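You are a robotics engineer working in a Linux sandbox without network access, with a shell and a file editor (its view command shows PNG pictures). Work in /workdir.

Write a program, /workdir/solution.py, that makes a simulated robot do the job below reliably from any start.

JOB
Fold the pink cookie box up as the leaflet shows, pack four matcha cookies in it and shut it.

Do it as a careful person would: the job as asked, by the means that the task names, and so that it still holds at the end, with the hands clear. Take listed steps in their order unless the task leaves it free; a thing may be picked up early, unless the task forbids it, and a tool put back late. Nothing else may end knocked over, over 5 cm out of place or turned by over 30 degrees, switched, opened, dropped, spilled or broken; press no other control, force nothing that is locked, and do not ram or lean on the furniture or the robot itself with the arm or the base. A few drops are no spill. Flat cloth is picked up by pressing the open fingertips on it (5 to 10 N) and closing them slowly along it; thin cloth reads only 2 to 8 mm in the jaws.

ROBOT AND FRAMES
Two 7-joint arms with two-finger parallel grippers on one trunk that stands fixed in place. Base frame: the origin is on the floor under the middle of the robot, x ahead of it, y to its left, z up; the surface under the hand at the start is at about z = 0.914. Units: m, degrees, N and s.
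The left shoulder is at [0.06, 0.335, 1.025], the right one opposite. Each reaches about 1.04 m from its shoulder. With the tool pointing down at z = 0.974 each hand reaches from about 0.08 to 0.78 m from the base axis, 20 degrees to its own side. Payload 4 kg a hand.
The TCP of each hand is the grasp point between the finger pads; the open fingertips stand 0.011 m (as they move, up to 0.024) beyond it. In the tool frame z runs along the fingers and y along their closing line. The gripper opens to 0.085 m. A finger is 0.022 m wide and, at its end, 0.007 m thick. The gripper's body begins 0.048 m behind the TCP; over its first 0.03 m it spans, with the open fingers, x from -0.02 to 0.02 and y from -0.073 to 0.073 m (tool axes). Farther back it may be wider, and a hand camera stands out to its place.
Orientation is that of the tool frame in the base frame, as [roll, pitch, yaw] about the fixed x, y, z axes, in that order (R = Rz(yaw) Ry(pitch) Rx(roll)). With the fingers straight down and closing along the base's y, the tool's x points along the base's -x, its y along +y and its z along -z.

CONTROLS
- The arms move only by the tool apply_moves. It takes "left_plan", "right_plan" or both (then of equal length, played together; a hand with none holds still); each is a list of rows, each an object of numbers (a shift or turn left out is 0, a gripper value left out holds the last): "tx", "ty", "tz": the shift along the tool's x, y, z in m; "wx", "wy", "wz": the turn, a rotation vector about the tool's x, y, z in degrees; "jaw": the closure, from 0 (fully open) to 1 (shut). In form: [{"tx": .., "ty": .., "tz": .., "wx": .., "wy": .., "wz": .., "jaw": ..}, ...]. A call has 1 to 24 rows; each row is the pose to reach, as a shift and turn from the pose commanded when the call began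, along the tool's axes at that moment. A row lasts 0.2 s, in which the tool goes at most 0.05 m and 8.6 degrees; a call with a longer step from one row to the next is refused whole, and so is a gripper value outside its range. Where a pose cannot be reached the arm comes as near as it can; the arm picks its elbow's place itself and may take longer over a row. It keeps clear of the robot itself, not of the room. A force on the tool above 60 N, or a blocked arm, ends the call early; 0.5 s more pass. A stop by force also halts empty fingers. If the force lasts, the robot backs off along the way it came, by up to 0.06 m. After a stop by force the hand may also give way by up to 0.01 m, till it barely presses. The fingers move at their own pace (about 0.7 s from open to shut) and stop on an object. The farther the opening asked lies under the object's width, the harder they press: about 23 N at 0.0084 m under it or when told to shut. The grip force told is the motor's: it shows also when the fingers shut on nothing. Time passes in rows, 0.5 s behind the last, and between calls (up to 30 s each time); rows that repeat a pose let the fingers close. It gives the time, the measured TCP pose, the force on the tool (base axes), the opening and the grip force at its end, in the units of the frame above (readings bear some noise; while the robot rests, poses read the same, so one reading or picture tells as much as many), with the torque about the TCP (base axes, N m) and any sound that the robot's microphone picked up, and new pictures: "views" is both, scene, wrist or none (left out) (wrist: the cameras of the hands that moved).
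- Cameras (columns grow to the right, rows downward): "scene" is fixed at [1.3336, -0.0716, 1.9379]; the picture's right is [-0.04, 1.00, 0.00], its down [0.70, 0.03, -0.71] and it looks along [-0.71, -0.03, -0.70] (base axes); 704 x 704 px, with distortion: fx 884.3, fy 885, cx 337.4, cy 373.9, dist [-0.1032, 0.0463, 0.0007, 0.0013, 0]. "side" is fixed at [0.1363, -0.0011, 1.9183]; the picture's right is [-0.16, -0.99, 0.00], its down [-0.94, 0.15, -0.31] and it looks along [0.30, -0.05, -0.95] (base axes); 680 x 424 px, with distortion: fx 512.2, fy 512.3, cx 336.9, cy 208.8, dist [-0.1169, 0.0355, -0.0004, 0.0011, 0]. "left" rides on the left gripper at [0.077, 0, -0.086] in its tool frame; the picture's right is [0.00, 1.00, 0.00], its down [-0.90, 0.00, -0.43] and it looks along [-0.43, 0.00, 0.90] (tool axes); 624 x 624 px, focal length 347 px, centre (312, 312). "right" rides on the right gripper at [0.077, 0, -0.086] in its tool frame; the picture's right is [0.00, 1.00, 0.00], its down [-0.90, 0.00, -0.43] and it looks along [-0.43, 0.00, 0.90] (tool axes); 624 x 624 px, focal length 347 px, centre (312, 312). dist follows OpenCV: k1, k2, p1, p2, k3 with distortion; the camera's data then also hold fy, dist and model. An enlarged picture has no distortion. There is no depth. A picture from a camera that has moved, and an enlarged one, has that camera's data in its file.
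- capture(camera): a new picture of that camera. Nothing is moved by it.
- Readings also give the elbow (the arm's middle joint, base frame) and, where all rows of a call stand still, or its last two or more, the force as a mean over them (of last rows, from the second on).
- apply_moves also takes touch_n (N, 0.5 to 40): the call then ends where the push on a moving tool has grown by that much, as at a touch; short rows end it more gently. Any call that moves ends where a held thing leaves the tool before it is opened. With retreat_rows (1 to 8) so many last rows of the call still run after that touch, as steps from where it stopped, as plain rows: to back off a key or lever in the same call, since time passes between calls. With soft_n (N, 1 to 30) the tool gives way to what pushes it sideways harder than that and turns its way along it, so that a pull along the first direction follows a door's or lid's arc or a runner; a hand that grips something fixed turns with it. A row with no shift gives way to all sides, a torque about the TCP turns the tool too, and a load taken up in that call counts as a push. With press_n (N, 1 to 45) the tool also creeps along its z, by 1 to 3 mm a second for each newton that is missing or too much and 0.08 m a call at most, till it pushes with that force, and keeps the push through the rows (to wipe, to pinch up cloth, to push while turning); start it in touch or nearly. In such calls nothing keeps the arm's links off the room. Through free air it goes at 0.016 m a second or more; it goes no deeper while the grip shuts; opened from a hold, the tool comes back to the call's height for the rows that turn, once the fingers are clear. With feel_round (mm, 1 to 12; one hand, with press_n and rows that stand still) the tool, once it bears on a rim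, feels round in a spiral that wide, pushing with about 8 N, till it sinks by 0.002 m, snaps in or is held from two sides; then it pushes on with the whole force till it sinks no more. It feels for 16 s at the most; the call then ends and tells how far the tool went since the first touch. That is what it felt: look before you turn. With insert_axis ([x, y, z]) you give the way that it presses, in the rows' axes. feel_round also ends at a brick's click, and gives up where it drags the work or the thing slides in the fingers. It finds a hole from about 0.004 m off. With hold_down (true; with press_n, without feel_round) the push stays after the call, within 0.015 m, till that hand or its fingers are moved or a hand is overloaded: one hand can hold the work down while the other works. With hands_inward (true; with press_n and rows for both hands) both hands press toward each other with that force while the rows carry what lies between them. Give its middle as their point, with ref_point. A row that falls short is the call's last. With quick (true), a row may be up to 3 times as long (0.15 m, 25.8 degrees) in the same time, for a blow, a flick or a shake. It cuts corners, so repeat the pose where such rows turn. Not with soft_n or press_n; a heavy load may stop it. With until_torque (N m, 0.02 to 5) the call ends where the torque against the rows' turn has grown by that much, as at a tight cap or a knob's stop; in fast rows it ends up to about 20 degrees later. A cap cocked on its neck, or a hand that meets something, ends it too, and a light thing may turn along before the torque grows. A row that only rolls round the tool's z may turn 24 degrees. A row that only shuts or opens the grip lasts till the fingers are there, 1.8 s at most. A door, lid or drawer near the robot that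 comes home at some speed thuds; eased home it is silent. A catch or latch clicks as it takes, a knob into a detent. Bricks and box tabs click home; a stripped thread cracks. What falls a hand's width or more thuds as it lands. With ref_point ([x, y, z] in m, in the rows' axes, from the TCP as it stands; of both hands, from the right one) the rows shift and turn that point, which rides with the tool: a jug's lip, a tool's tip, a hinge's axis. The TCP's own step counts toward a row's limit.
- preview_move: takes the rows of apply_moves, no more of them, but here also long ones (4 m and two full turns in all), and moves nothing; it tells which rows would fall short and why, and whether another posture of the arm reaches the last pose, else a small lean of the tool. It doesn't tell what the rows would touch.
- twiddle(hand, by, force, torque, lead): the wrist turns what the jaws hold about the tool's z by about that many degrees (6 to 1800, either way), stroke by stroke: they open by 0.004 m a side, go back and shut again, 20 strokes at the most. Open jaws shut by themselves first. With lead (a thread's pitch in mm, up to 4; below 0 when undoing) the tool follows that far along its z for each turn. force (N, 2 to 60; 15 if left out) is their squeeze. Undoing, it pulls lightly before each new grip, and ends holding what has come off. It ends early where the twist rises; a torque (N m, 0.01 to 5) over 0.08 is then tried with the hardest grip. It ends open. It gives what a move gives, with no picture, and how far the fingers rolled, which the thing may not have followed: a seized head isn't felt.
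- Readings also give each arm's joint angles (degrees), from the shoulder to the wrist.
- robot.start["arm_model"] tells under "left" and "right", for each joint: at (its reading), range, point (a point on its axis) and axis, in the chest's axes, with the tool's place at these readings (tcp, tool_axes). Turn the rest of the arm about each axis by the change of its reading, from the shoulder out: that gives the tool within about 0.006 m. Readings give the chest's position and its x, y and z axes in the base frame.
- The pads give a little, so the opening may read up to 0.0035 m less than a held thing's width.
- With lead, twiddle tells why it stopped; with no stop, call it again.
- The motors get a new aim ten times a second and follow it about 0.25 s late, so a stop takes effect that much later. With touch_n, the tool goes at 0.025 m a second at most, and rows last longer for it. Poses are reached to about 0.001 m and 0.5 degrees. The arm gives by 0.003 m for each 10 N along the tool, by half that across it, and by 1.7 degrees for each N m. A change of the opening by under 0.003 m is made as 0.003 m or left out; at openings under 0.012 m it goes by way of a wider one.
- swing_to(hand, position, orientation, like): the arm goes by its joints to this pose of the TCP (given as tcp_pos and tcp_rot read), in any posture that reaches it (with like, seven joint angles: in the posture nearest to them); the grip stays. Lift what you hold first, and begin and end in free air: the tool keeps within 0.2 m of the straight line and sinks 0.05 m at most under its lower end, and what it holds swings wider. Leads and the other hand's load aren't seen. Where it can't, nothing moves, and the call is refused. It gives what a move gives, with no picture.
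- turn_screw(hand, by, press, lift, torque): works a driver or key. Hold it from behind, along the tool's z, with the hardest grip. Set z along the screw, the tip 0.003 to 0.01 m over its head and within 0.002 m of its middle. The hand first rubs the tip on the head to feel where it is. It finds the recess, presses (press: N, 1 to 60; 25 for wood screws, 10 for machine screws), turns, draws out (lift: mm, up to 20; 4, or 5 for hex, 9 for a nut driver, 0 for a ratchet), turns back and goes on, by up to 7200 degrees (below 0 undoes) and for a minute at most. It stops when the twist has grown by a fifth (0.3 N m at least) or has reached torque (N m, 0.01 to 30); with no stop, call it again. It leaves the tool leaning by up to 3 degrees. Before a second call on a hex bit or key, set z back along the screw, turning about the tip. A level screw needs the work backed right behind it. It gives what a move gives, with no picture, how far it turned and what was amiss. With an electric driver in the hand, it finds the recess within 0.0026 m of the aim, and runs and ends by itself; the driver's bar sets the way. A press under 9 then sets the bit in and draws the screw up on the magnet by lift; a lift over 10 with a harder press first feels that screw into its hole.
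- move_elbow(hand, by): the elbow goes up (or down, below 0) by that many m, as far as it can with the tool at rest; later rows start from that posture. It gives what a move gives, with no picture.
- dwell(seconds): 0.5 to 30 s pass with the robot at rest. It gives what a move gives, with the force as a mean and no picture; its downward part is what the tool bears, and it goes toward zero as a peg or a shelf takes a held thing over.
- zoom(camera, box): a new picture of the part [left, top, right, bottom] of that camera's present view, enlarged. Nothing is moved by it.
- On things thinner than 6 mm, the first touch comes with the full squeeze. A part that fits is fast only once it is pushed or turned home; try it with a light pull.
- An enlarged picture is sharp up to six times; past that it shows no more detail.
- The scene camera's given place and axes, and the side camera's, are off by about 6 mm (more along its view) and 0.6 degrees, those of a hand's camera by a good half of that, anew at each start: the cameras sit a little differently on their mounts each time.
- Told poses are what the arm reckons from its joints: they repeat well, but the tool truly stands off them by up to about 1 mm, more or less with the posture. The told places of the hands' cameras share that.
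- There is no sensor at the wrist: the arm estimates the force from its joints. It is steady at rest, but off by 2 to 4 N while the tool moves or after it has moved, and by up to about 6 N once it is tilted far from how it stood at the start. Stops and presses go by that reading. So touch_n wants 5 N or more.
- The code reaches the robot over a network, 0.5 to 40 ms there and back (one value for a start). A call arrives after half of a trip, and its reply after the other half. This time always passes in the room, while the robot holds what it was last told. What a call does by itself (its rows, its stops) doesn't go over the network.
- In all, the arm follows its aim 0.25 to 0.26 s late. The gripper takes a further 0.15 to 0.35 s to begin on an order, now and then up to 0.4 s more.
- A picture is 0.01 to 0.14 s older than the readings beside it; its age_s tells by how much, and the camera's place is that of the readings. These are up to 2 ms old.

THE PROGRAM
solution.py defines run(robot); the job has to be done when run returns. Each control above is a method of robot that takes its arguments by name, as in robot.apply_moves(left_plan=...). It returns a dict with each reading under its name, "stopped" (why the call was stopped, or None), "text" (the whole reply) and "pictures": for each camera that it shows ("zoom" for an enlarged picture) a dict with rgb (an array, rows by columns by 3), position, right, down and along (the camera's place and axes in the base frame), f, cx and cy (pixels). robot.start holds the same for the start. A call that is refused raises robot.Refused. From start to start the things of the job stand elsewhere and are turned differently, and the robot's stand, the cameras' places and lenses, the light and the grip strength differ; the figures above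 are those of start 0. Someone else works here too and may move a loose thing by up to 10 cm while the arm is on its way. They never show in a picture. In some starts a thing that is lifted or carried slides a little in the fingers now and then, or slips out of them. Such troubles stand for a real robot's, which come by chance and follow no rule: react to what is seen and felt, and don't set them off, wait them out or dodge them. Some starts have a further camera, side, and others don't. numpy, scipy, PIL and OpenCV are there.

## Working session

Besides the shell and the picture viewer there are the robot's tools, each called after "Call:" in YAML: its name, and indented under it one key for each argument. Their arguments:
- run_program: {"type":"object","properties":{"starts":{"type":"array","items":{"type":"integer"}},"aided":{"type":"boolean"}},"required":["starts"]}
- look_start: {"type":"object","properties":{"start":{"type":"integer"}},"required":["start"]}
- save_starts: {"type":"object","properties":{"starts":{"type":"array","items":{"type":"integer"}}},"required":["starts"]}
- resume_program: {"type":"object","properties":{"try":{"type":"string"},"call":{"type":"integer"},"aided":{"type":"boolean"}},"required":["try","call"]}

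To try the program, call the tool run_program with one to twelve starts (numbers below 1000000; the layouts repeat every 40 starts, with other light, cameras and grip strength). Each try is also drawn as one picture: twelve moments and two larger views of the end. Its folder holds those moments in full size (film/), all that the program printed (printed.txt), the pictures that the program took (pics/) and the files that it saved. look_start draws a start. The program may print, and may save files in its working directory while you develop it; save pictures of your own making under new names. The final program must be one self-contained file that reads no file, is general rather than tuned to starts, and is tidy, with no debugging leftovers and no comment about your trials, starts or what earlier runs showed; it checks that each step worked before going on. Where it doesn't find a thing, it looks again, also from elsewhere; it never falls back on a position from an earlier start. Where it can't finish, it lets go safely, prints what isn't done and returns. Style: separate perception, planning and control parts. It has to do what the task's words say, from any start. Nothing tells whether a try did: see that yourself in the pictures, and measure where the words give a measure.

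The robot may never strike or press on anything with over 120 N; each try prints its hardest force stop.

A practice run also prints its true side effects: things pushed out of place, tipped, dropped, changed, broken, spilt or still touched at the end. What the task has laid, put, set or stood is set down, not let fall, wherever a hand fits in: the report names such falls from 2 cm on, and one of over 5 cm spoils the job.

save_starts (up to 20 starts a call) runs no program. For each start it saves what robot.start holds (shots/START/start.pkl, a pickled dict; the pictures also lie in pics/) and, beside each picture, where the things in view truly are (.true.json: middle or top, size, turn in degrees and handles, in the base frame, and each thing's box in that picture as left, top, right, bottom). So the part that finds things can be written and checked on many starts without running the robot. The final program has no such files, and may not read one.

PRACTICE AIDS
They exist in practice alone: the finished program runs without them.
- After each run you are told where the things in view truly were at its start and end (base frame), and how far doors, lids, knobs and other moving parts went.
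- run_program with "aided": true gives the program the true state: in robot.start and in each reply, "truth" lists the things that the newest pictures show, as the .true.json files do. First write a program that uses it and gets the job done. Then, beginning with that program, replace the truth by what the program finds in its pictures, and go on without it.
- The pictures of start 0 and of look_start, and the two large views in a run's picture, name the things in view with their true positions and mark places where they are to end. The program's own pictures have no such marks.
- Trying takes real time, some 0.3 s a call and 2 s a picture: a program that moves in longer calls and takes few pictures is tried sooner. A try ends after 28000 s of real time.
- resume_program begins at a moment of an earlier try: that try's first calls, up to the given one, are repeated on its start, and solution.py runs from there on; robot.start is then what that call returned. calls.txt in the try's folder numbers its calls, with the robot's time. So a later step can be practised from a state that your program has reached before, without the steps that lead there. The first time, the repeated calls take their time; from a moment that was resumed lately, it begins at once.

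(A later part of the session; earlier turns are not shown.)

```bash
cd /workdir && cat src/b_perception.py
```

```text
# ======================================================================================
# Perception
# ======================================================================================

NEAREST = 20.0              # what lies nearer to a camera isn't drawn


class View:
    """A picture, where its camera was, and which of its pixels the arms leave free."""

    def __init__(self, camera, picture, arm_parts, mount):
        self.camera = camera
        self.focal = np.array([picture["f"], picture.get("fy", picture["f"])])
        self.centre = np.array([picture["cx"], picture["cy"]]) - 0.5
        axes = Rotation.from_matrix(np.array([picture["right"], picture["down"], picture["along"]]).T)
        self.pose = frame(axes.as_matrix(), np.array(picture["position"]) * 1000) @ mount
        self.rgb = np.asarray(picture["rgb"], np.float32)
        if picture.get("dist") is not None:
            lens = np.vstack([np.c_[np.diag(self.focal), self.centre], (0, 0, 1)])
            self.rgb = cv2.undistort(self.rgb, lens, np.array(picture["dist"]))
        # Ratios of colours stay the same in the shade, and magenta does under warm or cold light, too.
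        red, green, blue = cv2.split(np.log(cv2.GaussianBlur(self.rgb, (0, 0), 0.7) + 8))
        magenta = red + blue - 2 * green
        self.pink = np.clip((magenta - 0.07) / 0.24, 0, 1)
        self.matcha = np.clip((-magenta - 0.25) / 0.2, 0, 1) * (red > blue) * (green > red - 0.1)
        free = np.ones(self.pink.shape, np.uint8)
        for part in arm_parts:
            if np.any(ConvexHull(part).equations @ self.pose[:, 3] > 0):
                self._hide(free, part)
        self.free = cv2.erode(free, np.ones((7, 7), np.uint8))
        self.coarse = cv2.resize((self.pink - 0.5) * self.free, None, fx=1 / 8, fy=1 / 8, interpolation=cv2.INTER_AREA)

    @property
    def on_hand(self):
        return self.camera in (LEFT, RIGHT)

    def moved(self, motion):
        other = copy(self)
        other.pose = self.pose @ motion
        return other

    def project(self, points):
        """Pixels and depths of points in the base frame."""
        local = (points - self.pose[:3, 3]) @ self.pose[:3, :3]
        return local[..., :2] / np.maximum(local[..., 2:], NEAREST) * self.focal + self.centre, local[..., 2]

    def rays(self, pixels):
        return (pixels - self.centre) / self.focal @ self.pose[:3, :2].T + self.pose[:3, 2]

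    def _hide(self, mask, corners):
        """Clear the pixels that a convex body covers."""
        depth = self.project(corners)[1] - NEAREST
        ahead, behind = depth > 0, depth <= 0
        if ahead.any():
            share = (depth[ahead, None] / (depth[ahead, None] - depth[behind]))[..., None]
            cuts = corners[ahead, None] * (1 - share) + corners[behind] * share
            pixels = self.project(np.vstack([corners[ahead], cuts.reshape(-1, 3)]))[0]
            cv2.fillConvexPoly(mask, cv2.convexHull(np.int32(pixels)), 0)


def sample(image, pixels):
    """The image's values at a 2-D array of pixels; 0 outside it."""
    if not pixels.size:
        return np.zeros(pixels.shape[:2])
    return cv2.remap(image, np.float32(pixels), None, cv2.INTER_LINEAR)


# ---- The box's contour

def _slabs():
    """The planes (a, b, c, d) that bound each panel on the flat blank, and which of them are pink.

    The faces and the creases are; the cut edges are pale.
    """
    planes, pink = np.tile([0.0, 0, -1, 0], (len(PANELS), 9, 1)), np.ones((len(PANELS), 9), bool)
    planes[:, 1] = (0, 0, 1, -CARD)
    for number, (name, panel) in enumerate(PANELS.items()):
        creases = [other for other in PANELS.values() if other.parent and (other is panel or other.parent == name)]
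        for side, (a, b, d) in enumerate(ConvexHull(panel.outline).equations[:7], 2):
            planes[number, side] = (a, b, 0, d)
            pink[number, side] = any(abs(np.dot((a, b), other.outward)) > 0.99
                                     and abs(np.dot((a, b), other.hinge) + d) < 0.1 for other in creases)
    return planes, pink


def _rims():
    """Points every 5 mm round both faces of each panel: its number, the point, and the rim's way."""
    rims = []
    for number, panel in enumerate(PANELS.values()):
        corners = np.array(panel.outline, float)
        for start, end in zip(corners, np.roll(corners, -1, axis=0)):
            length = np.linalg.norm(end - start)
            for share, z in product((np.arange(length // 5) + 0.5) / max(1, length // 5), (0, CARD)):
                rims.append((number, (*start + share * (end - start), z), (*(end - start) / length, 0)))
    return map(np.array, zip(*rims))


SLAB_PLANES, SLAB_PINK = _slabs()
RIM_PANEL, RIM_POINT, RIM_ALONG = _rims()
CLEAR = 0.4                 # the least drop in pinkness that makes an edge
BLOOM = 0.5                 # by how many pixels a picture's blur may widen or narrow the pink


def panel_poses(box):
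    return box.frame @ np.array(list(box.panel_frames().values()))


def rim_points(poses, rims=slice(None)):
    poses = poses[RIM_PANEL[rims]]
    return np.einsum("nij,nj->ni", poses[:, :3, :3], RIM_POINT[rims]) + poses[:, :3, 3]


def cast(poses, eye, rays, farthest=1e6):
    """For each ray, the number of the panel that it meets first, or -1, and whether it meets pink."""
    normals = SLAB_PLANES[..., :3] @ poses[:, :3, :3].transpose(0, 2, 1)
    heights = np.float32(normals @ (eye - poses[:, :3, 3])[..., None] + SLAB_PLANES[..., 3:])
    descents = np.float32(normals) @ np.float32(-rays.T) + 1e-9
    reaches = heights / descents
    entries = np.where(descents > 0, reaches, 0)
    entry, leaving = entries.max(axis=1), np.where(descents > 0, farthest, reaches).min(axis=1)
    entry[entry >= leaving] = np.inf
    first, ray = entry.argmin(axis=0), np.arange(len(rays))
    met = np.isfinite(entry[first, ray])
    return np.where(met, first, -1), met & SLAB_PINK[first, entries[first, :, ray].argmax(axis=1)]


class Contour(NamedTuple):
    """Places where a view should show the pink end: against the room, or at a pale cut edge."""
    rims: np.ndarray        # which of the rim points they are
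    pixels: np.ndarray
    normals: np.ndarray     # in the picture, away from the pink
    scale: np.ndarray       # pixels a mm

    def part(self, chosen):
        return Contour(*(values[chosen] for values in self))


def contour(poses, view):
    def probe(distance):
        return cast(poses, view.pose[:3, 3], view.rays(line.pixels + line.normals * distance))

    points = rim_points(poses)
    pixels, depth = view.project(points)
    along = view.project(points + np.einsum("nij,nj->ni", poses[RIM_PANEL, :3, :3], RIM_ALONG))[0] - pixels
    length = np.linalg.norm(along, axis=1) + 1e-9
    line = Contour(np.arange(len(points)), pixels, along[:, ::-1] * (-1, 1) / length[:, None], view.focal[0] / depth)
    line = line.part((depth > NEAREST) & (length > 0.3 * line.scale) & (sample(view.free, pixels[None])[0] > 0))
    (one, one_pink), (other, other_pink) = probe(-0.2), probe(0.2)
    line.normals[other_pink] *= -1
    line = line.part((one_pink != other_pink) & ((one == RIM_PANEL[line.rims]) | (other == RIM_PANEL[line.rims])))
    return line.part(probe(-3)[1] & ~probe(1.5 + line.scale[:, None] / 2)[1])


def find_edges(view, line, reach):
    """For each contour point: how many pixels farther out the pink ends, and how clearly."""
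    offsets = np.arange(-reach - 1.5, reach + 1.6, 0.5)
    pixels = line.pixels[:, None] + line.normals[:, None] * offsets[:, None]
    pink, free = sample(view.pink, pixels), sample(view.free, pixels)
    drop, middles = (pink[:, :-6] - pink[:, 6:]) * free[:, :-6] * free[:, 6:], offsets[3:-3]
    best = np.argmax(drop * (1 - 0.4 * np.abs(middles) / reach), axis=1)
    near = np.maximum(drop, 0) ** 2 * (np.abs(middles - middles[best, None]) <= 2) + 1e-9
    return near @ middles / near.sum(axis=1), drop[np.arange(len(best)), best]


def agreement(box, views, reach):
    """How many contour points have an edge within `reach` pixels, less most of those that have none."""
    poses, total = panel_poses(box), 0.0
    for view in views:
        offsets, clearness = find_edges(view, contour(poses, view), reach)
        total += np.sum(np.clip(clearness / CLEAR - 0.5, 0, 1) * (1 - 0.4 * (offsets / reach) ** 2) - 0.4)
    return total


# ---- Finding the box

def overlap(corners, views):
    """How much more pink than other pixels the panels with these corners cover."""
    total = 0.0
    for view in views:
        mask = np.zeros(view.coarse.shape, np.uint8)
        for outline in np.int32(view.project(corners)[0] * 2 - 7):
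            cv2.fillPoly(mask, [outline], 1, shift=4)
        total += view.coarse[mask > 0].sum()
    return total


def search_place(box, views, reach):
    """The place within `reach` where the box covers the most pink, sought on ever finer grids."""
    outlines = replace(box, x=0, y=0, yaw=0).panel_corners().values()
    most = max(map(len, outlines))
    corners = np.array([np.pad(outline, ((0, most - len(outline)), (0, 0)), "edge") for outline in outlines])
    corners -= (0, 0, COUNTER_Z)
    best, step = [box], reach / 3
    while step > 1.5:
        grid = np.arange(-3, 4) if best[0] is box else np.arange(-1, 2)
        places = [place.moved(x, y, yaw / 4) for place in best for x, y, yaw in block(*[grid * step] * 3)]
        best = sorted(places, key=lambda place: -overlap(apply(place.frame, corners), views))[:4]
        step *= 0.65
    return best[0]


def search_folds(box, views, options, expected, reach):
    """The box with that option for its folds which suits the views best; a tie goes to the expected folds."""
    def score(folds):
        surprise = sum((angle - expected[panel]) ** 2 for panel, angle in folds.items())
        return agreement(box.folded(folds), views, reach) - 8 * np.tanh(surprise / 400)

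    return box.folded(max(options, key=score))


def fold_options(panel, middle=0.0, reach=125.0):
    length = np.ptp(np.array(PANELS[panel].outline) @ PANELS[panel].outward)
    step = 1.5 if panel == "back wall" else min(4.0, 200 / length)
    angles = middle + step * np.arange(-(reach // step), reach // step + 1)
    return [{panel: angle} for angle in angles if angle >= (-24 if panel in EARS else 0)]


class Fit(NamedTuple):
    box: Box
    views: list             # with their cameras where they suit the box
    mounts: dict            # the correction of each camera's place on its mount
    doubt: dict             # how far "x", "y", "yaw" and each fold may still be off
    matched: np.ndarray     # for each view, how many contour points lie on an edge,
    expected: np.ndarray    # of how many

    @property
    def share(self):
        return self.matched.sum() / (self.expected.sum() + 1)

    @property
    def merit(self):
        return self.matched.sum() - self.expected.sum() / 2

    def is_sound(self, least_share=0.68):
        return self.matched.sum() >= 50 and self.share >= least_share


def fit(box, views, spreads, reaches, mount_spreads=None):
    """Move the box, its folds and the cameras till the contour lies on the edges in the views.

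    `spreads` tells how far "x", "y", "yaw" and the folds may be off, and `reaches` how many
    pixels away edges are sought in each round.
    """
    mount_spreads = mount_spreads or {}
    slack = [np.full(3, (0.8 if mount_spreads else 0.4) if view.on_hand else 1.5) for view in views]
    parts = [list(spreads.values()), *slack, *mount_spreads.values(), np.full(len(views), BLOOM)]
    sigmas = np.concatenate(parts)

    def state(change):
        values, *shifts = np.split(change * sigmas, np.cumsum([len(part) for part in parts])[:-1])
        values = dict(zip(spreads, values))
        moved = box.moved(values.pop("x"), values.pop("y"), values.pop("yaw"))
        mounts = {camera: frame(turn(v[3:]), v[:3]) for camera, v in zip(mount_spreads, shifts[len(views):])}
        return (moved.folded({name: box[name] + value for name, value in values.items()}),
                [view.moved(mounts.get(view.camera, np.eye(4)) @ shift(*v)) for view, v in zip(views, shifts)], mounts)

    def across(change, lines):
        moved, seen, _ = state(change)
        poses = panel_poses(moved)
        return np.concatenate([(view.project(rim_points(poses, line.rims))[0] * line.normals).sum(axis=1) + bloom
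                               for view, line, bloom in zip(seen, lines, change[-len(views):] * BLOOM)])

    change, unit = np.zeros(len(sigmas)), np.eye(len(sigmas))
    for reach in reaches:
        moved, seen, _ = state(change)
        lines = [contour(panel_poses(moved), view) for view in seen]
        expected = np.array([len(line.rims) for line in lines])
        offsets, clearness = map(np.concatenate, zip(*map(find_edges, seen, lines, [reach] * len(seen))))
        offsets -= np.repeat(change[-len(views):] * BLOOM, expected)
        noise = 0.6 + 0.5 * np.concatenate([line.scale for line in lines])
        slopes = (np.array([across(change + step, lines) for step in unit / 100]) - across(change, lines)) * 100
        step = np.zeros(len(change))
        for width in np.geomspace(reach, reach / 4, 8):
            misfit = (step @ slopes - offsets) / np.maximum(width, noise)
            weights = np.clip(clearness / CLEAR - 0.6, 0, 1) / (2 * noise * (1 + misfit ** 2)) ** 2
            knowledge = slopes * weights @ slopes.T + unit
            step = np.linalg.solve(knowledge, slopes * weights @ offsets - change)
        change = change + step
    on_edge = (clearness > CLEAR) & (np.abs(step @ slopes - offsets) < 1.7 * noise)
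    matched = np.array([part.sum() for part in np.split(on_edge, np.cumsum(expected)[:-1])])
    doubt = dict(zip(spreads, np.sqrt(np.diag(np.linalg.inv(knowledge))) * sigmas))
    return Fit(*state(change), doubt, matched, expected)


def follow_box(box, views, changed):
    """Fit a box that lies about as given, but for the folds that have just been changed."""
    expected = box
    folded = [panel for panel in PANELS if panel in changed or box[panel] and not (box.locked and panel in TRAY)]
    spreads = {"x": 2.5, "y": 2.5, "yaw": 1.0, **{panel: 8 if panel in changed else 3 for panel in folded}}
    if len(changed) > 1:    # they may have sprung back together
        options = [{panel: box[panel] * share for panel in changed} for share in np.arange(0.2, 1.1, 0.025)]
        box = search_folds(box, views, options, expected, 8)
    for panel in changed:
        if panel not in DOUBLE_WALL:
            box = search_folds(box, views, fold_options(panel), expected, 6)
    result = fit(box, views, spreads, (14, 8, 4))
    box = result.box
    for panel in folded if result.share < 0.9 else changed:
        if panel not in DOUBLE_WALL:
            box = search_folds(box, views, fold_options(panel, box[panel], 25), expected, 3)
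    return fit(box, views, spreads, (6, 3, 3))


# ---- The counter and the cookies, as seen from above

CELL = 2.5
GRID = np.stack(np.broadcast_arrays(*np.mgrid[150:1000:CELL, -450:550:CELL], COUNTER_Z), axis=-1)


def from_above(view, image, height=0.0):
    """A view's image, laid out on a plane over the counter."""
    return sample(image, view.project(GRID + (0, 0, height))[0])


def blurred(image, width):
    return cv2.GaussianBlur(image, (0, 0), width / CELL)


class Counter(NamedTuple):
    """The free strip of the counter, from its near edge to the things that stand at the back."""
    edge: float
    back: float

    def room_behind(self, points):
        """How far points stay in front of the leaflet, which leans away."""
        return self.back + 0.2 * (points[:, 2] - COUNTER_Z) - points[:, 0]


def find_counter(views, box):
    """The strip beside the box in which the views show the same pattern at the counter's height."""
    patterns, seen = [], []
    for view in views:
        grey = from_above(view, np.log(view.rgb.sum(axis=2) + 20))
        seen.append(cv2.erode(from_above(view, view.free), np.ones((13, 13))))
        patterns.append((blurred(grey, 2.5) - blurred(grey, 7.5)) * seen[-1])
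    own = np.square(patterns).sum(axis=0)
    shared = blurred(np.sum(patterns, axis=0) ** 2 - own, 5) / (blurred(own * (np.sum(seen, axis=0) - 1), 5) + 1e-5)
    beside = np.abs(GRID[0, :, 1] - box.y - 220) < 130
    total = np.cumsum(shared[:, beside].mean(axis=1) - 0.35)
    xs = GRID[:, 0, 0]
    return Counter(xs[np.argmin(np.where(xs < box.x - 80, total, np.inf))] - 5,
                   xs[np.argmax(np.where(xs > box.x + 80, total, -np.inf))] - 5)


def find_cookies(views, box):
    """The feet of the cookies in the views, and a map of where one would have been seen."""
    def round_mean(image, inner, outer):
        distance = np.hypot(*np.mgrid[-14:15, -14:15]) * CELL
        weights = np.clip(np.minimum(outer - distance, distance - inner) / CELL + 0.5, 0, 1)
        return cv2.filter2D(image, -1, weights / weights.sum())

    poses, green, seen = panel_poses(box), np.zeros(GRID.shape[:2]), np.zeros(GRID.shape[:2])
    middles = GRID[::2, ::2].reshape(-1, 3) + (0, 0, CARD + COOKIE_HEIGHT / 2)
    near_box = np.linalg.norm(middles[:, :2] - (box.x, box.y), axis=1) < 350
    for view in views:
        hidden = np.zeros(len(middles), bool)
        hidden[near_box] = cast(poses, view.pose[:3, 3], middles[near_box] - view.pose[:3, 3], 1)[0] >= 0
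        shown = ~np.kron(hidden.reshape(GRID[::2, ::2].shape[:2]), np.ones((2, 2), bool))
        shown = shown * from_above(view, view.free, COOKIE_HEIGHT / 2) * (1.0 if view.on_hand else 0.25)
        # A cookie's footprint is what looks green both at its foot and at its widest.
        matcha = np.minimum(*[from_above(view, view.matcha, height) for height in (1, COOKIE_HEIGHT / 2)])
        green += shown * cv2.morphologyEx(matcha, cv2.MORPH_CLOSE, np.ones((3, 3)))     # over the chips
        seen += shown
    green, seen = green / (seen + 1e-6), np.float64(seen > 0)
    inside, around = (round_mean(green, *ring) / (round_mean(seen, *ring) + 0.02)
                      for ring in ((-CELL, COOKIE_RADIUS - 1), (COOKIE_RADIUS, COOKIE_RADIUS + 8)))
    covered = round_mean(seen, -CELL, COOKIE_RADIUS) > 0.6
    score = (inside - around) * covered
    feet = []
    while score.max() > 0.55:
        distance = np.linalg.norm(GRID - GRID.reshape(-1, 3)[score.argmax()], axis=2)
        weights = np.maximum(score - score.max() + 0.12, 0) * (distance < 12)
        foot = np.tensordot(weights, GRID, 2) / weights.sum()
        on_card = cast(poses, foot + (0, 0, 2 * CARD), np.array([(0.0, 0.0, -1.0)]))[0][0] >= 0
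        feet.append(foot + (0, 0, CARD * on_card))
        score[distance < 1.6 * COOKIE_RADIUS] = 0
    return feet, covered


def shows_chips(view, foot):
    """Whether a close view shows the cookie on this foot lying flat with its chips up."""
    spots = block(range(-18, 19), range(-18, 19), (COOKIE_HEIGHT,))
    pixels = view.project(foot + spots[np.hypot(spots[:, 0], spots[:, 1]) < 18])[0]
    return 0.05 < np.mean(sample(view.matcha, pixels[None]) < 0.5) < 0.33


# ---- What is known

HAND_MOUNT_SPREAD, FIXED_MOUNT_SPREAD = (3, 3, 3, 0.35, 0.35, 0.35), (6, 6, 10, 0.6, 0.6, 0.6)


class Eyes:
    """Keeps the places of the box, the cookies and the counter up to date from pictures."""

    def __init__(self, arms):
        self.arms = arms
        self.mounts = {camera: np.eye(4) for camera in arms.robot.start["pictures"]}
        self.fixed = [camera for camera in self.mounts if camera not in (LEFT, RIGHT)]
        self.box, self.counter, self.cookies = None, None, []

    def views(self, *cameras):
        return [View(camera, self.arms.picture(camera), self.arms.outline(), self.mounts[camera]) for camera in cameras]

    @staticmethod
    def _fit_blank(box, views, reaches):
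        mount_spreads = {view.camera: HAND_MOUNT_SPREAD if view.on_hand else FIXED_MOUNT_SPREAD for view in views}
        return fit(box, views, {"x": 15, "y": 15, "yaw": 4}, reaches, mount_spreads)

    def find_blank(self, views):
        pink = blurred(sum(from_above(view, (view.pink - 0.2) * view.free) for view in views), 60)
        x, y, _ = GRID.reshape(-1, 3)[pink.argmax()]
        result = self._fit_blank(search_place(Box(x, y, 0), views, 210), views, (14, 8, 4))
        if result.is_sound():
            self.box = result.box
        return result.is_sound()

    def survey(self, views):
        """Find where the cameras sit from views all round the blank, and then the counter and the cookies."""
        def seen(view):
            return len(contour(panel_poses(self.box), view).rims)

        clearest = [max((view for view in views if view.camera == camera), key=seen) for camera in self.fixed]
        clearest = [view for view in clearest if seen(view) > 80]
        views = [view for view in views if view.on_hand] + clearest
        result = self._fit_blank(self.box, views, (24, 16, 10, 6, 4, 3, 3))
        if not result.is_sound() or np.any(result.matched < 0.5 * result.expected - 15):
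            return False
        self.box, self.mounts, self.fixed = result.box, result.mounts, [view.camera for view in clearest]
        self.counter = find_counter(result.views, self.box)
        self.spot_cookies(result.views)
        return True

    def track(self, views, changed, last_chance=False):
        """Follow the box. False if the views don't show it, or the first of the changed folds, well enough."""
        result = follow_box(self.box, views, changed)
        if result.share < 0.8 or not result.is_sound():
            guesses = [search_place(self.box, views, 120)]
            if 10 < self.box["back wall"] < 70:
                guesses.append(replace(self.box, tipped=not self.box.tipped))
            other = max((follow_box(guess, views, changed) for guess in guesses), key=lambda each: each.merit)
            result = other if other.merit > result.merit + 15 else result
        vague = any(result.doubt[panel] > 5 for panel in changed[:1])
        if result.is_sound(0.45) if last_chance else result.is_sound() and not vague:
            self.box = result.box
            return True
        return False

    def spot_cookies(self, views):
        """Note the cookies in the views, and keep those whose places the views don't show."""
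        found, covered = find_cookies(views, self.box)
        for cookie in self.cookies:
            in_view = covered.flat[np.linalg.norm(GRID - cookie, axis=2).argmin()]
            if not in_view and all(np.linalg.norm(cookie - other) > 1.6 * COOKIE_RADIUS for other in found):
                found.append(cookie)
        self.cookies = found

    def forget_cookie(self, cookie):
        self.cookies = [other for other in self.cookies if other is not cookie]
```

```bash
cd /workdir && cat src/c_plan.py
```

```text
# ======================================================================================
# Planning: hand poses and paths in the box frame, and where to put the box
# ======================================================================================

class Way(NamedTuple):
    pose: np.ndarray
    opening: float


def hand_pose(tip, yaw, lean=(0, 0), opening=0.0, contact=(0, 0)):
    """The tool pose that puts a point at the fingertips on `tip`.

    At yaw 0 the jaws close along Y and the camera is at -X. `lean` tilts the wrist toward X
    and Y. `contact` is the point's place in X and Y beside the middle of the fingertips.
    """
    tilt = turn((-lean[1], lean[0], 0))
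    rotation = tilt @ turn((0, 0, yaw)) @ FINGERS_DOWN
    return frame(rotation, tip - tilt @ (*contact, 0) - rotation[:, 2] * finger_length(opening))


def backed_off(pose, distance):
    return pose @ shift(z=-distance)


def steps(start, end, size):
    return np.linspace(start, end, int(np.ceil(abs(end - start) / size)) + 1)


def easiest(arm, box, paths):
    """The first of the paths that the arm reaches with a bent elbow, else the last."""
    for path in paths:
        if all(arm.reaches(box.frame @ pose) for pose in path[::4] + path[-1:]):
            break
    return path


def eased(arm, pose, pivot=None):
    """A pose in the base frame, tilted toward the shoulder as far as the arm needs to reach it."""
    pivot = apply(pose, (0, 0, 20)) if pivot is None else np.asarray(pivot)
    axis = np.cross((0, 0, 1), arm.points[0] - pivot)
    for angle in range(0, 45, 4):
        leaning = turn_about(pivot, axis / np.linalg.norm(axis) * angle) @ pose
        if arm.reaches(leaning):
            return leaning
    return pose


def view_pose(arm, x, y, height, yaw):
    """A pose from which the hand's camera looks past the fingers at a spot on the counter."""
    tip = (x + 45 * cos(yaw), y + 45 * sin(yaw), COUNTER_Z + height)
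    return eased(arm, hand_pose(tip, yaw), (x, y, COUNTER_Z))


# Views of the flat blank: a spot beside its middle, a height and a yaw. They differ in yaw and
# height, so that they tell where each camera sits on its hand.
SURVEY = {RIGHT: ((0, -90, 220, -90), (0, -60, 130, -180), (0, -30, 220, -270)),
          LEFT: ((0, 90, 220, 90), (0, 60, 130, 270), (0, 190, 240, 180))}


def parking(hand, box):
    """Where a hand waits, out of the other's way."""
    if hand == LEFT:
        return hand_pose((330, 430, COUNTER_Z + 150), 150)
    return hand_pose((340, min(-330, box.y - 280) if box else -330, COUNTER_Z + 230), -130)


class EdgeStroke(NamedTuple):
    """The side of the shut fingers picks a flat panel up by its edge and pushes it over."""
    panel: str
    length: float
    along: float            # the place along the crease where it is picked up
    drift: float            # how far the fingers wander along the crease, away from the other hand
    yaw: float
    hand: str = RIGHT
    force: float = 14.0     # on the edge; 0 for a row of panels, which curls and so sets the force itself
    ajar: float = 48.0      # how far it is picked up

    @property
    def outward(self):
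        return np.array([*PANELS[self.panel].outward, 0.0])

    def _hinge(self, wander=0.0):
        return np.array([*PANELS[self.panel].hinge, 0.0]) + np.abs(PANELS[self.panel].axis) * (self.along + wander)

    def beside(self, reach, height, wander=0.0):
        """The fingers' side `reach` outside the crease, their tips at `height`."""
        return hand_pose(self._hinge(wander) + self.outward * (reach + PAD_WIDTH / 2) + (0, 0, height), self.yaw)

    def outside(self, angle):
        """Clear of the panel's edge, and low enough to push it."""
        return self.beside(self.length * cos(angle) + 7, max(4.0, self.length * sin(angle) - 15))

    def lifting(self, angle, rock=0.0, twist=1.0):
        """The fingers at the edge of the rising panel.

        They rock on one corner, so that the other takes the edge up by friction. Twisting then
        hands the edge over to the low corner's side, where it can't slip off.
        """
        along = np.abs(PANELS[self.panel].axis)
        bite = 5.0 if self.force else np.interp(angle, (5, 30), (3.5, 9))
        pose = self.beside(self.length * cos(angle) - bite, self.length * sin(angle) - 1)
        corner = apply(pose, (0, 0, finger_length(0))) - self.outward * PAD_WIDTH / 2 - along * PAD_THICKNESS
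        sense = np.cross(self.outward, along)[2]
        return (turn_about(corner, np.cross(along, (0, 0, 1)) * rock)
                @ turn_about(corner, (0, 0, 5 * sense * twist)) @ pose)

    def pushing(self, angle, overlap=11.0):
        overlap += np.interp(angle, (40, 80), (3, 0))
        wander = self.drift * np.clip((angle - 50) / 50, 0, 1)
        bite = np.interp(angle, (15, 30, 60), (3, 6, 2)) - CARD / 2 * sin(angle)
        if angle < 90:      # the edge bears on the fingers' side; later their tips bear on the face
            return self.beside(self.length * cos(angle) - bite, max(0.0, self.length * sin(angle) - overlap), wander)
        radius = self.length - overlap
        return self.beside(radius * cos(angle) - bite, radius * sin(angle) + CARD / 2 * (1 - cos(angle)), wander)


EDGE_STROKES = {stroke.panel: stroke for stroke in (
    EdgeStroke("near side", WALL, -10, -35, -180), EdgeStroke("far side", WALL, -20, -25, -180),
    EdgeStroke("front wall", WALL + WALL_TOP + INNER_WALL, 0, 0, 270, LEFT, force=0.0, ajar=78.0),
    EdgeStroke("flap", FLAP, 0, 0, -270),
    EdgeStroke("near wing", WING, -243, 0, -180), EdgeStroke("far wing", WING, -243, 0, -180))}


def ear_pose(box, ear, angle, lean, gap=0.0):
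    """The shut fingers against the outside of an ear that stands at `angle`."""
    side = PANELS[ear].parent
    sx, sy = PANELS[side].outward[0], PANELS[ear].outward[1]
    pose = box.folded({ear: angle}).panel_frames()[ear]
    up, normal = pose[:3, 0] * sx, pose[:3, 2]
    spot = apply(pose, (sx * HALF_X, sy * (EAR_Y + 42), CARD / 2))
    tip = spot + up * (22 - spot[2] + max(0.0, 0.7 * (spot[2] - CARD / 2))) / up[2]
    finger = block((-PAD_WIDTH / 2, PAD_WIDTH / 2), (-PAD_THICKNESS, PAD_THICKNESS), (0, -28))
    depth = (finger @ hand_pose(tip, 180, (0, lean))[:3, :3].T @ normal).max() + CARD / 2 + gap
    level = normal * (1, 1, 0)
    return hand_pose(tip - level * depth / (level @ normal), 180, (0, lean))


def on_front_ears(height):
    """The wide open fingers, one over each front ear."""
    return hand_pose((0, EAR_Y, height), 270, opening=MAX_OPENING)


PINCH_OPENING = 35.0
PINCH = hand_pose((-HALF_X - 0.5, 0, 14), -90)       # the fingers astride the near side


def tray_tip(angle):
    """The motion that tips the tray over its back crease."""
    return turn_about((0, -HALF_Y, CARD / 2), (angle, 0, 0))


def tray_push(angle, lean, gap=0.0):
    """The fingertips on the outside of the front wall, where they tip the tray by friction."""
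    normal = tray_tip(angle)[:3, 1]
    corners = block((-PAD_WIDTH / 2, PAD_WIDTH / 2), (-PAD_THICKNESS, PAD_THICKNESS), (0,))
    stand_off = (corners @ hand_pose((0, 0, 0), 180, lean)[:3, :3].T @ normal).max()
    bite = np.interp(angle, (0, 90), (7, 4))
    return hand_pose(apply(tray_tip(angle), (0, HALF_Y + CARD / 2 + stand_off - bite + gap, 27)), 180, lean)


def tray_press(angle):
    """The fingertips on the base of the tipped tray."""
    contact = (0, PAD_WIDTH / 2 * min(1, angle / 10))
    return hand_pose(apply(tray_tip(angle), (0, -25, CARD + 2)), -270, (0, -10), contact=contact)


def astride(inner, outer, opening=None):
    """Jaws that close along Y, with a fingertip on each of two points (y, z)."""
    span = np.subtract(outer, inner)
    opening = opening or np.hypot(*span)
    lean = max(0.0, np.degrees(np.arctan2(-span[1], span[0])))
    return Way(hand_pose((0, *inner), 180, (0, lean), opening, (0, -opening / 2)), opening)


def wall_lift(angle, opening):
    """The back of the inner finger under the front wall and the panels that it carries."""
    radial, normal = np.array([cos(angle), sin(angle)]), np.array([sin(angle), -cos(angle)])
    if angle < 70:
        spot = 107 * radial - 18 * np.array([sin(20), cos(20)])
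    else:
        spot = 90 * radial
    y, z = spot + CARD / 2 * normal + (HALF_Y, CARD / 2)
    return hand_pose((0, y, z), 180, (0, 20), opening, (0, -opening / 2 - PAD_THICKNESS))


def wall_roll(angle):
    """The inner finger rolls the inner wall by `angle` from upright; the outer one backs the front wall."""
    top = min(96.0, max(angle / 2, angle - 14))
    crease = np.array([HALF_Y - WALL_TOP * sin(top), WALL + CARD / 2 + WALL_TOP * cos(top)])
    if angle > 156:         # the tabs drag on the base; the finger slides up the wall, which lifts them
        crease = np.array([75.3, CARD - 52 * cos(angle)])
    radius = np.interp(angle, (100, 150, 160, 180), (33, 41, 41, 33))
    spot = crease + radius * np.array([-sin(angle), cos(angle)]) + CARD / 2 * np.array([cos(angle), sin(angle)])
    if angle < 100:
        return Way(hand_pose((0, *spot), 180, (0, 20), 55, (0, -55 / 2 - PAD_THICKNESS)), 55)
    return astride(spot, (HALF_Y + CARD / 2 + (angle < 175), min(33.0, spot[1])))


def wall_gather(gap):
    """Wide jaws over a front wall that is already curled; the outer finger stands it up."""
    return Way(hand_pose((0, HALF_Y + CARD / 2 + gap, 30), 180, (0, 40), 80, (0, 40)), 80)


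def lid_point(back, lid, radius, outside=CARD / 2):
    """(y, z) of a point on the lid's outside, `radius` from its crease."""
    slope = back + lid
    return (np.array([-HALF_Y, CARD / 2]) + WALL * np.array([-cos(back), sin(back)])
            + radius * np.array([-cos(slope), sin(slope)]) - outside * np.array([sin(slope), cos(slope)]))


def lid_push(back, lid, radius=LID - 16, gap=0.0):
    """The shut fingers behind the lid, which they raise by its end and then push over."""
    if back + lid < 75:
        y, z = lid_point(back, lid, LID) + 16 * np.array([sin(25), -cos(25)])
    else:
        y, z = lid_point(back, lid, radius)
    return hand_pose((0, y - gap, z), -270, (0, -25), contact=(0, PAD_WIDTH / 2))


STOP_OPENING = 70.0


def wall_stop(end, gap=0.0):
    """The open fingers just outside the front (+1) or back (-1) wall, so that the box can't slide."""
    spot = (0, end * (HALF_Y + CARD / 2 + 0.5 + gap), 32)
    return hand_pose(spot, 90, (0, 40 if end > 0 else -25), STOP_OPENING, (0, -end * PAD_WIDTH / 2))


def lid_tuck(lid, flap, radius=20.0, opening=None):
    """One fingertip on the lid and the other on the flap, `radius` under their crease."""
    slope = 90 - lid - flap
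    on_flap = (lid_point(90, lid, LID, 0) + radius * np.array([cos(slope), sin(slope)])
               + CARD / 2 * np.array([-sin(slope), cos(slope)]))
    return astride(lid_point(90, lid, LID - 25), on_flap, opening=opening)


class Slot(NamedTuple):
    """A cookie's place. The jaws close along the diagonal, and the wrist leans away from the walls."""
    x: float
    y: float
    yaw: float
    lean: float             # toward the camera


SLOTS = (Slot(28, -31, 135, -11), Slot(-28, -31, 225, 11), Slot(28, 25, 225, -11), Slot(-28, 25, 135, 5))
# The grip is asked 3 to 4 mm under a cookie's width: nearer to it, the jaws drive on and dent it.
COOKIE_OPENING, COOKIE_GRIP, COOKIE_RELEASE = 66.0, 45.2, 56.0


def cookie_pose(foot, yaw, lean):
    """The fingers round a cookie whose underside is centred on `foot`."""
    tip = np.add(foot, (0, 0, max(5.5, 2.5 + PAD_WIDTH / 2 * sin(abs(lean)))))
    return hand_pose(tip, yaw, (-lean * cos(yaw), -lean * sin(yaw)), 2 * COOKIE_RADIUS)


def distance_to_box(box, points):
    """How far points on the counter lie outside the box as it is seen from above."""
    hulls = [cv2.convexHull(corners[:, :2].astype(np.float32)) for corners in box.panel_corners().values()]
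    return np.array([min(-cv2.pointPolygonTest(hull, (float(x), float(y)), True) for hull in hulls)
                     for x, y, *_ in points])


def choose_grasp(arm, cookie, lean, others, box, counter):
    """Yaw and lean of the reachable grasp on a cookie that leaves the most room round the hand."""
    def room(pose):
        card = apply(inverse(pose), rims)
        gaps = [(card @ planes[:, :3].T + planes[:, 3]).max(axis=1).min() for planes in faces]
        gaps += [np.linalg.norm((apply(pose, tips) - other)[:, :2], axis=1).min() - COOKIE_RADIUS for other in others]
        return min(15.0, counter.room_behind(apply(pose, np.vstack(parts))).min(), *gaps)

    parts = hand_blocks(COOKIE_OPENING)
    tips, faces = np.vstack([part[:4] for part in parts[0:4:2]]), [ConvexHull(part).equations for part in parts]
    rims = np.vstack([rim_points(panel_poses(box)) - (0, 0, way_down) for way_down in (0, 20, 40)])
    options = []
    for more in (0, 8, 16):
        for yaw in range(30, 300, 15):
            pose = cookie_pose(cookie, yaw, lean + more * np.sign(lean))
            if arm.reaches(shift(z=25) @ pose):
                options.append((room(pose) - more / 2 - abs(yaw - 165) / 100, yaw, lean + more * np.sign(lean)))
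    if not options:
        raise JobError("a cookie lies out of reach")
    return max(options)[1:]


def at_carrying_height(box, pose):
    """The pose at which a held cookie just clears the others or, where it is near them, the box's walls."""
    cookie = apply(pose, (0, 0, 20))
    x, y, _ = apply(inverse(box.frame), cookie)
    inside, outside = 75 - max(abs(x), abs(y + WALL_TOP / 2)), distance_to_box(box, [cookie])[0]
    levels = (WALL + 40, COOKIE_HEIGHT + 37)
    height = min(np.interp(inside, (38, 47), levels), np.interp(outside, (50, 80), levels))
    return shift(z=COUNTER_Z + height - pose[2, 3]) @ pose


def turning_place(box, counter, others):
    """A place to the left of the other cookies, where the hand has room to lean far over."""
    y = max(130, box.y + 200, *[other[1] + 70 for other in others])
    return np.array([max(430, counter.edge + 65), y, COUNTER_Z])


def turning_path(foot):
    """From grip to release: turns a cookie that lies chips down so far that it settles chips up."""
    def turned(angle, height):
        return shift(z=height) @ turn_about(middle, (0, 0, -190)) @ turn_about(middle, (angle, 0, 0)) @ grasp

    middle = foot + (0, 0, COOKIE_HEIGHT / 2)
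    grasp = hand_pose(foot + (0, -3, 11), 270, (0, 45), 2 * COOKIE_RADIUS)
    return [grasp, shift(z=26) @ grasp, *[turned(angle, 26) for angle in steps(45, 122, 15)], turned(122, 18.5)]


def between(box, goal, share):
    return box.moved(share * (goal.x - box.x), share * (goal.y - box.y), share * (goal.yaw - box.yaw))


def plan_slide(box, counter, cookies, y, least_y, margin):
    """Places that take the box to where both hands reach all round it, without pushing a cookie.

    It ends at `y` or as near as leaves `margin` to the cookies, and room for the finger that
    picks up the front wall. Where no way is free, the freest is taken.
    """
    def gaps(place):
        return distance_to_box(place, cookies).min(initial=np.inf) - COOKIE_RADIUS

    def finger_gap(place):
        finger = (place.frame @ EDGE_STROKES["front wall"].outside(0))[:3, 3]
        distances = [np.linalg.norm((cookie - finger)[:2]) for cookie in cookies if place["front wall"] < 20]
        return min(distances, default=np.inf) - COOKIE_RADIUS - 18

    best = None
    x = np.clip(480, counter.edge + 95, counter.edge + 150)
    for end in (replace(box, x=x, y=value, yaw=0.0) for value in steps(y, least_y, 10)):
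        for route in ([end], [replace(box, y=min(end.y, box.y)), end]):
            passed = [between(a, b, share) for a, b in zip([box] + route, route) for share in (0.25, 0.5, 0.75, 1)]
            room = min(*map(gaps, passed), gaps(end) - margin, finger_gap(end))
            if room >= 0:
                return route
            if best is None or room > best[0] + 2:
                best = room, route
    return best[1]


def is_near(box, goal):
    return abs(box.yaw) < 5 and -7 < box.x - goal.x < 20 and -18 < box.y - goal.y < 6


def carried(box, local, actual):
    """The box, moved along with a hand that holds it at the pose `local` in its frame."""
    pose = actual @ inverse(local)
    return replace(box, x=pose[0, 3], y=pose[1, 3], yaw=np.degrees(np.arctan2(pose[1, 0], pose[0, 0])))


def slot_distance(box, slot, cookie):
    return np.linalg.norm(apply(inverse(box.frame), cookie)[:2] - (slot.x, slot.y))


def next_to_pack(arm, box, cookies, free):
    """Which of the loose cookies goes next, and into which of the free slots.

    Strays in the box come first, then the farthest: the first slot suits a wrist that leans far.
    """
    for cookie in cookies:
        if np.abs(apply(inverse(box.frame), cookie)).max() < HALF_Y:
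            return cookie, min(free, key=lambda slot: slot_distance(box, slot, cookie))
    return max(cookies, key=lambda cookie: np.linalg.norm(cookie - arm.points[0])), free[0]


def is_shut(box):
    return box["front wall"] > 70 and box["back wall"] > 80 and box["back wall"] + box["lid"] > 175
```

```bash
cd /workdir && cat src/d_control.py
```

```text
# ======================================================================================
# Control
# ======================================================================================

FAST, STEADY, SLOW, CREEP = 40.0, 12.0, 6.0, 3.0      # mm a row
MAX_ROWS, MAX_TURN = 24, 8.0
SWIVEL = {LEFT: -3.0, RIGHT: 8.0}                      # both elbows keep toward the robot's left
YAW_MIDDLE = {LEFT: 160.0, RIGHT: -160.0}              # of the range of each wrist


def split_rotation(hand, rotation):
    """A tool's rotation as a tilt (a rotation vector) and a yaw within the wrist's range."""
    axis = np.cross((0, 0, -1), rotation[:, 2])
    tilt = axis / (np.linalg.norm(axis) + 1e-12) * np.degrees(np.arccos(np.clip(-rotation[2, 2], -1, 1)))
    level = turn(-tilt) @ rotation @ FINGERS_DOWN
    yaw = np.degrees(np.arctan2(level[1, 0], level[0, 0]))
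    return np.array([*tilt, (yaw - YAW_MIDDLE[hand] + 180) % 360 - 180 + YAW_MIDDLE[hand]])


def rows_between(hand, start, end, step):
    """Poses from after `start` up to `end`, each within a row's reach of the last."""
    a, b = (np.r_[pose[:3, 3], split_rotation(hand, pose[:3, :3])] for pose in (start, end))
    angle = np.linalg.norm(b[3:6] - a[3:6]) + abs(b[6] - a[6])
    count = max(1, int(np.ceil(max(np.linalg.norm(b[:3] - a[:3]) / step, angle / MAX_TURN))))
    return [frame(turn(v[3:6]) @ turn((0, 0, v[6])) @ FINGERS_DOWN, v[:3]) for v in np.linspace(a, b, count + 1)[1:]]


class Arms:
    """Moves the hands, one at a time, through poses in the base frame."""

    def __init__(self, robot):
        self.robot = robot
        self.reading = robot.start
        self.models = {hand: ArmModel(robot.start, hand) for hand in (LEFT, RIGHT)}
        self.aim = {hand: self.pose(hand) for hand in (LEFT, RIGHT)}
        self.heard = ""

    # ---- Readings

    def pose(self, hand):
        rotation = Rotation.from_euler("xyz", self.reading[f"{hand}_tcp_rot"], degrees=True)
        return frame(rotation.as_matrix(), np.array(self.reading[f"{hand}_tcp_pos"]) * 1000)

    def opening(self, hand):
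        return float(np.clip(self.reading[f"{hand}_opening"] * 1000, 0, MAX_OPENING))

    def holds(self, hand, width):
        return -1.7 < self.opening(hand) - width < 3

    def tip(self, hand):
        return apply(self.pose(hand), (0, 0, finger_length(self.opening(hand))))

    def force(self, hand):
        return np.array(self.reading[f"{hand}_force"])

    def angles(self, hand):
        return np.array(self.reading[f"{hand}_joint angles"])

    def outline(self):
        """Convex parts that enclose both arms and hands."""
        parts = []
        for hand, model in self.models.items():
            parts += [apply(self.pose(hand), part) for part in hand_blocks(self.opening(hand))]
            joints = model.forward(self.angles(hand))[1][[1, 3, 5, 6]]
            girth = block((-50, 50), (-50, 50), (-50, 50))
            parts += [np.vstack([a + girth, b + girth]) for a, b in zip(joints[:2], joints[1:3])]
            parts.append(apply(self.pose(hand), block((-47, 47), (-47, 47), (-150, -330))))
        return parts

    def picture(self, camera):
        return self.robot.capture(camera=camera)["pictures"][camera]

    # ---- Moves

    def _note(self, reply):
        self.reading = reply
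        self.heard += reply.get("heard") or ""

    def resync(self, hand):
        """Take the measured pose for the commanded one; true when nothing pushes on the hand."""
        self.aim[hand] = self.pose(hand)

    def _play(self, hand, poses, opening=None, **options):
        rows = []
        for pose in poses:
            change = inverse(self.aim[hand]) @ pose
            values = np.r_[change[:3, 3] / 1000, turn_vector(change[:3, :3])]
            rows.append(dict(zip(("tx", "ty", "tz", "wx", "wy", "wz"), values.tolist())))
            if opening is not None:
                rows[-1]["jaw"] = float(np.clip(1 - opening / MAX_OPENING, 0, 1))
        self._note(self.robot.apply_moves(**{f"{hand}_plan": rows}, **options))
        self.aim[hand] = poses[-1]

    def follow(self, hand, path, step=FAST, opening=None, pause=0, holding=None):
        """Go through the poses. Returns False if a held thing, `holding` wide, is lost on the way."""
        rows = []
        for start, end in zip([self.aim[hand]] + path, path):
            rows += rows_between(hand, start, end, step)
        rows += rows[-1:] * pause
        setbacks = 0
        while rows:
            self._play(hand, rows[:MAX_ROWS], opening)
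            if holding and not self.holds(hand, holding):
                self.resync(hand)
                return False
            stopped = self.reading["stopped"] or ""
            short = re.search(r"out of reach[^:]*: row (\d+)", self.reading["text"])
            if not stopped and not short:
                rows = rows[MAX_ROWS:]
                continue
            self.resync(hand)
            setbacks += 1
            if stopped and "left the tool" not in stopped or setbacks > 4:
                raise JobError(f"the {hand} hand can't go on ({stopped or 'out of reach'})")
            # Card that slid off a fingertip, or a corner cut short, is no reason to stop.
            row = short or re.search(r"row (\d+)", stopped)
            rest = rows[min(int(row.group(1)) if row else 0, len(rows) - 1):]
            if np.linalg.norm(rest[0][:3, 3] - self.aim[hand][:3, 3]) < 3 and len(rest) == 1 and short:
                break
            rows = rows_between(hand, self.aim[hand], rest[0], step) + rest[1:]
        return True

    def grip(self, hand, opening):
        self.follow(hand, [self.aim[hand]], opening=opening, pause=4)

    def wait(self, seconds):
        self._note(self.robot.dwell(seconds=seconds))

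    def press(self, hand, direction, force, path, hold_down=False):
        """Keep pushing along `direction` while going through the poses, one a row."""
        axis = self.aim[hand][:3, :3].T @ direction
        self._play(hand, path, press_n=force, insert_axis=axis.tolist(), hold_down=hold_down)
        self.resync(hand)

    def centre_wrist(self, hand):
        """Roll the tool till the last joint is in the middle of its range."""
        axis = self.models[hand].forward(self.angles(hand))[2][6] @ self.aim[hand][:3, :3]
        roll = -self.angles(hand)[6] * np.sign(axis[2])
        self._play(hand, [self.aim[hand] @ frame(turn((0, 0, a))) for a in np.linspace(0, roll, 12)[1:]], 0)

    def set_elbow(self, hand, swivel, slack):
        """Bring the elbow round, in free air, if it has wandered."""
        if abs(self.angles(hand)[2] - swivel) < slack:
            return
        angles = self.models[hand].posture(self.pose(hand), swivel)
        if angles is None:
            return
        try:
            self._note(self.robot.swing_to(hand=hand, position=list(self.reading[f"{hand}_tcp_pos"]),
                                           orientation=list(self.reading[f"{hand}_tcp_rot"]), like=angles.tolist()))
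        except self.robot.Refused:
            return
        self.wait(0.5)
        self.resync(hand)

    def raised(self, hand, pose, height):
        return eased(self.models[hand], shift(z=max(0.0, height - pose[2, 3])) @ pose)

    def rise(self, hand, height, step=FAST):
        """Go straight up till the TCP is at `height`."""
        if height > self.aim[hand][2, 3] + 1:
            self.follow(hand, [self.raised(hand, self.aim[hand], height)], step)

    def travel(self, hand, goal, height, opening=None, swivel=None):
        """Go up till the TCP is at `height`, across, and down to a pose in free air."""
        self.rise(hand, height)
        self.set_elbow(hand, SWIVEL[hand], 20)
        path = [self.raised(hand, goal, level) for level in ([height, 0] if height > goal[2, 3] else [0])]
        self.follow(hand, path, opening=opening, pause=1)
        self.resync(hand)
        self.set_elbow(hand, SWIVEL[hand] if swivel is None else swivel, 12)
```

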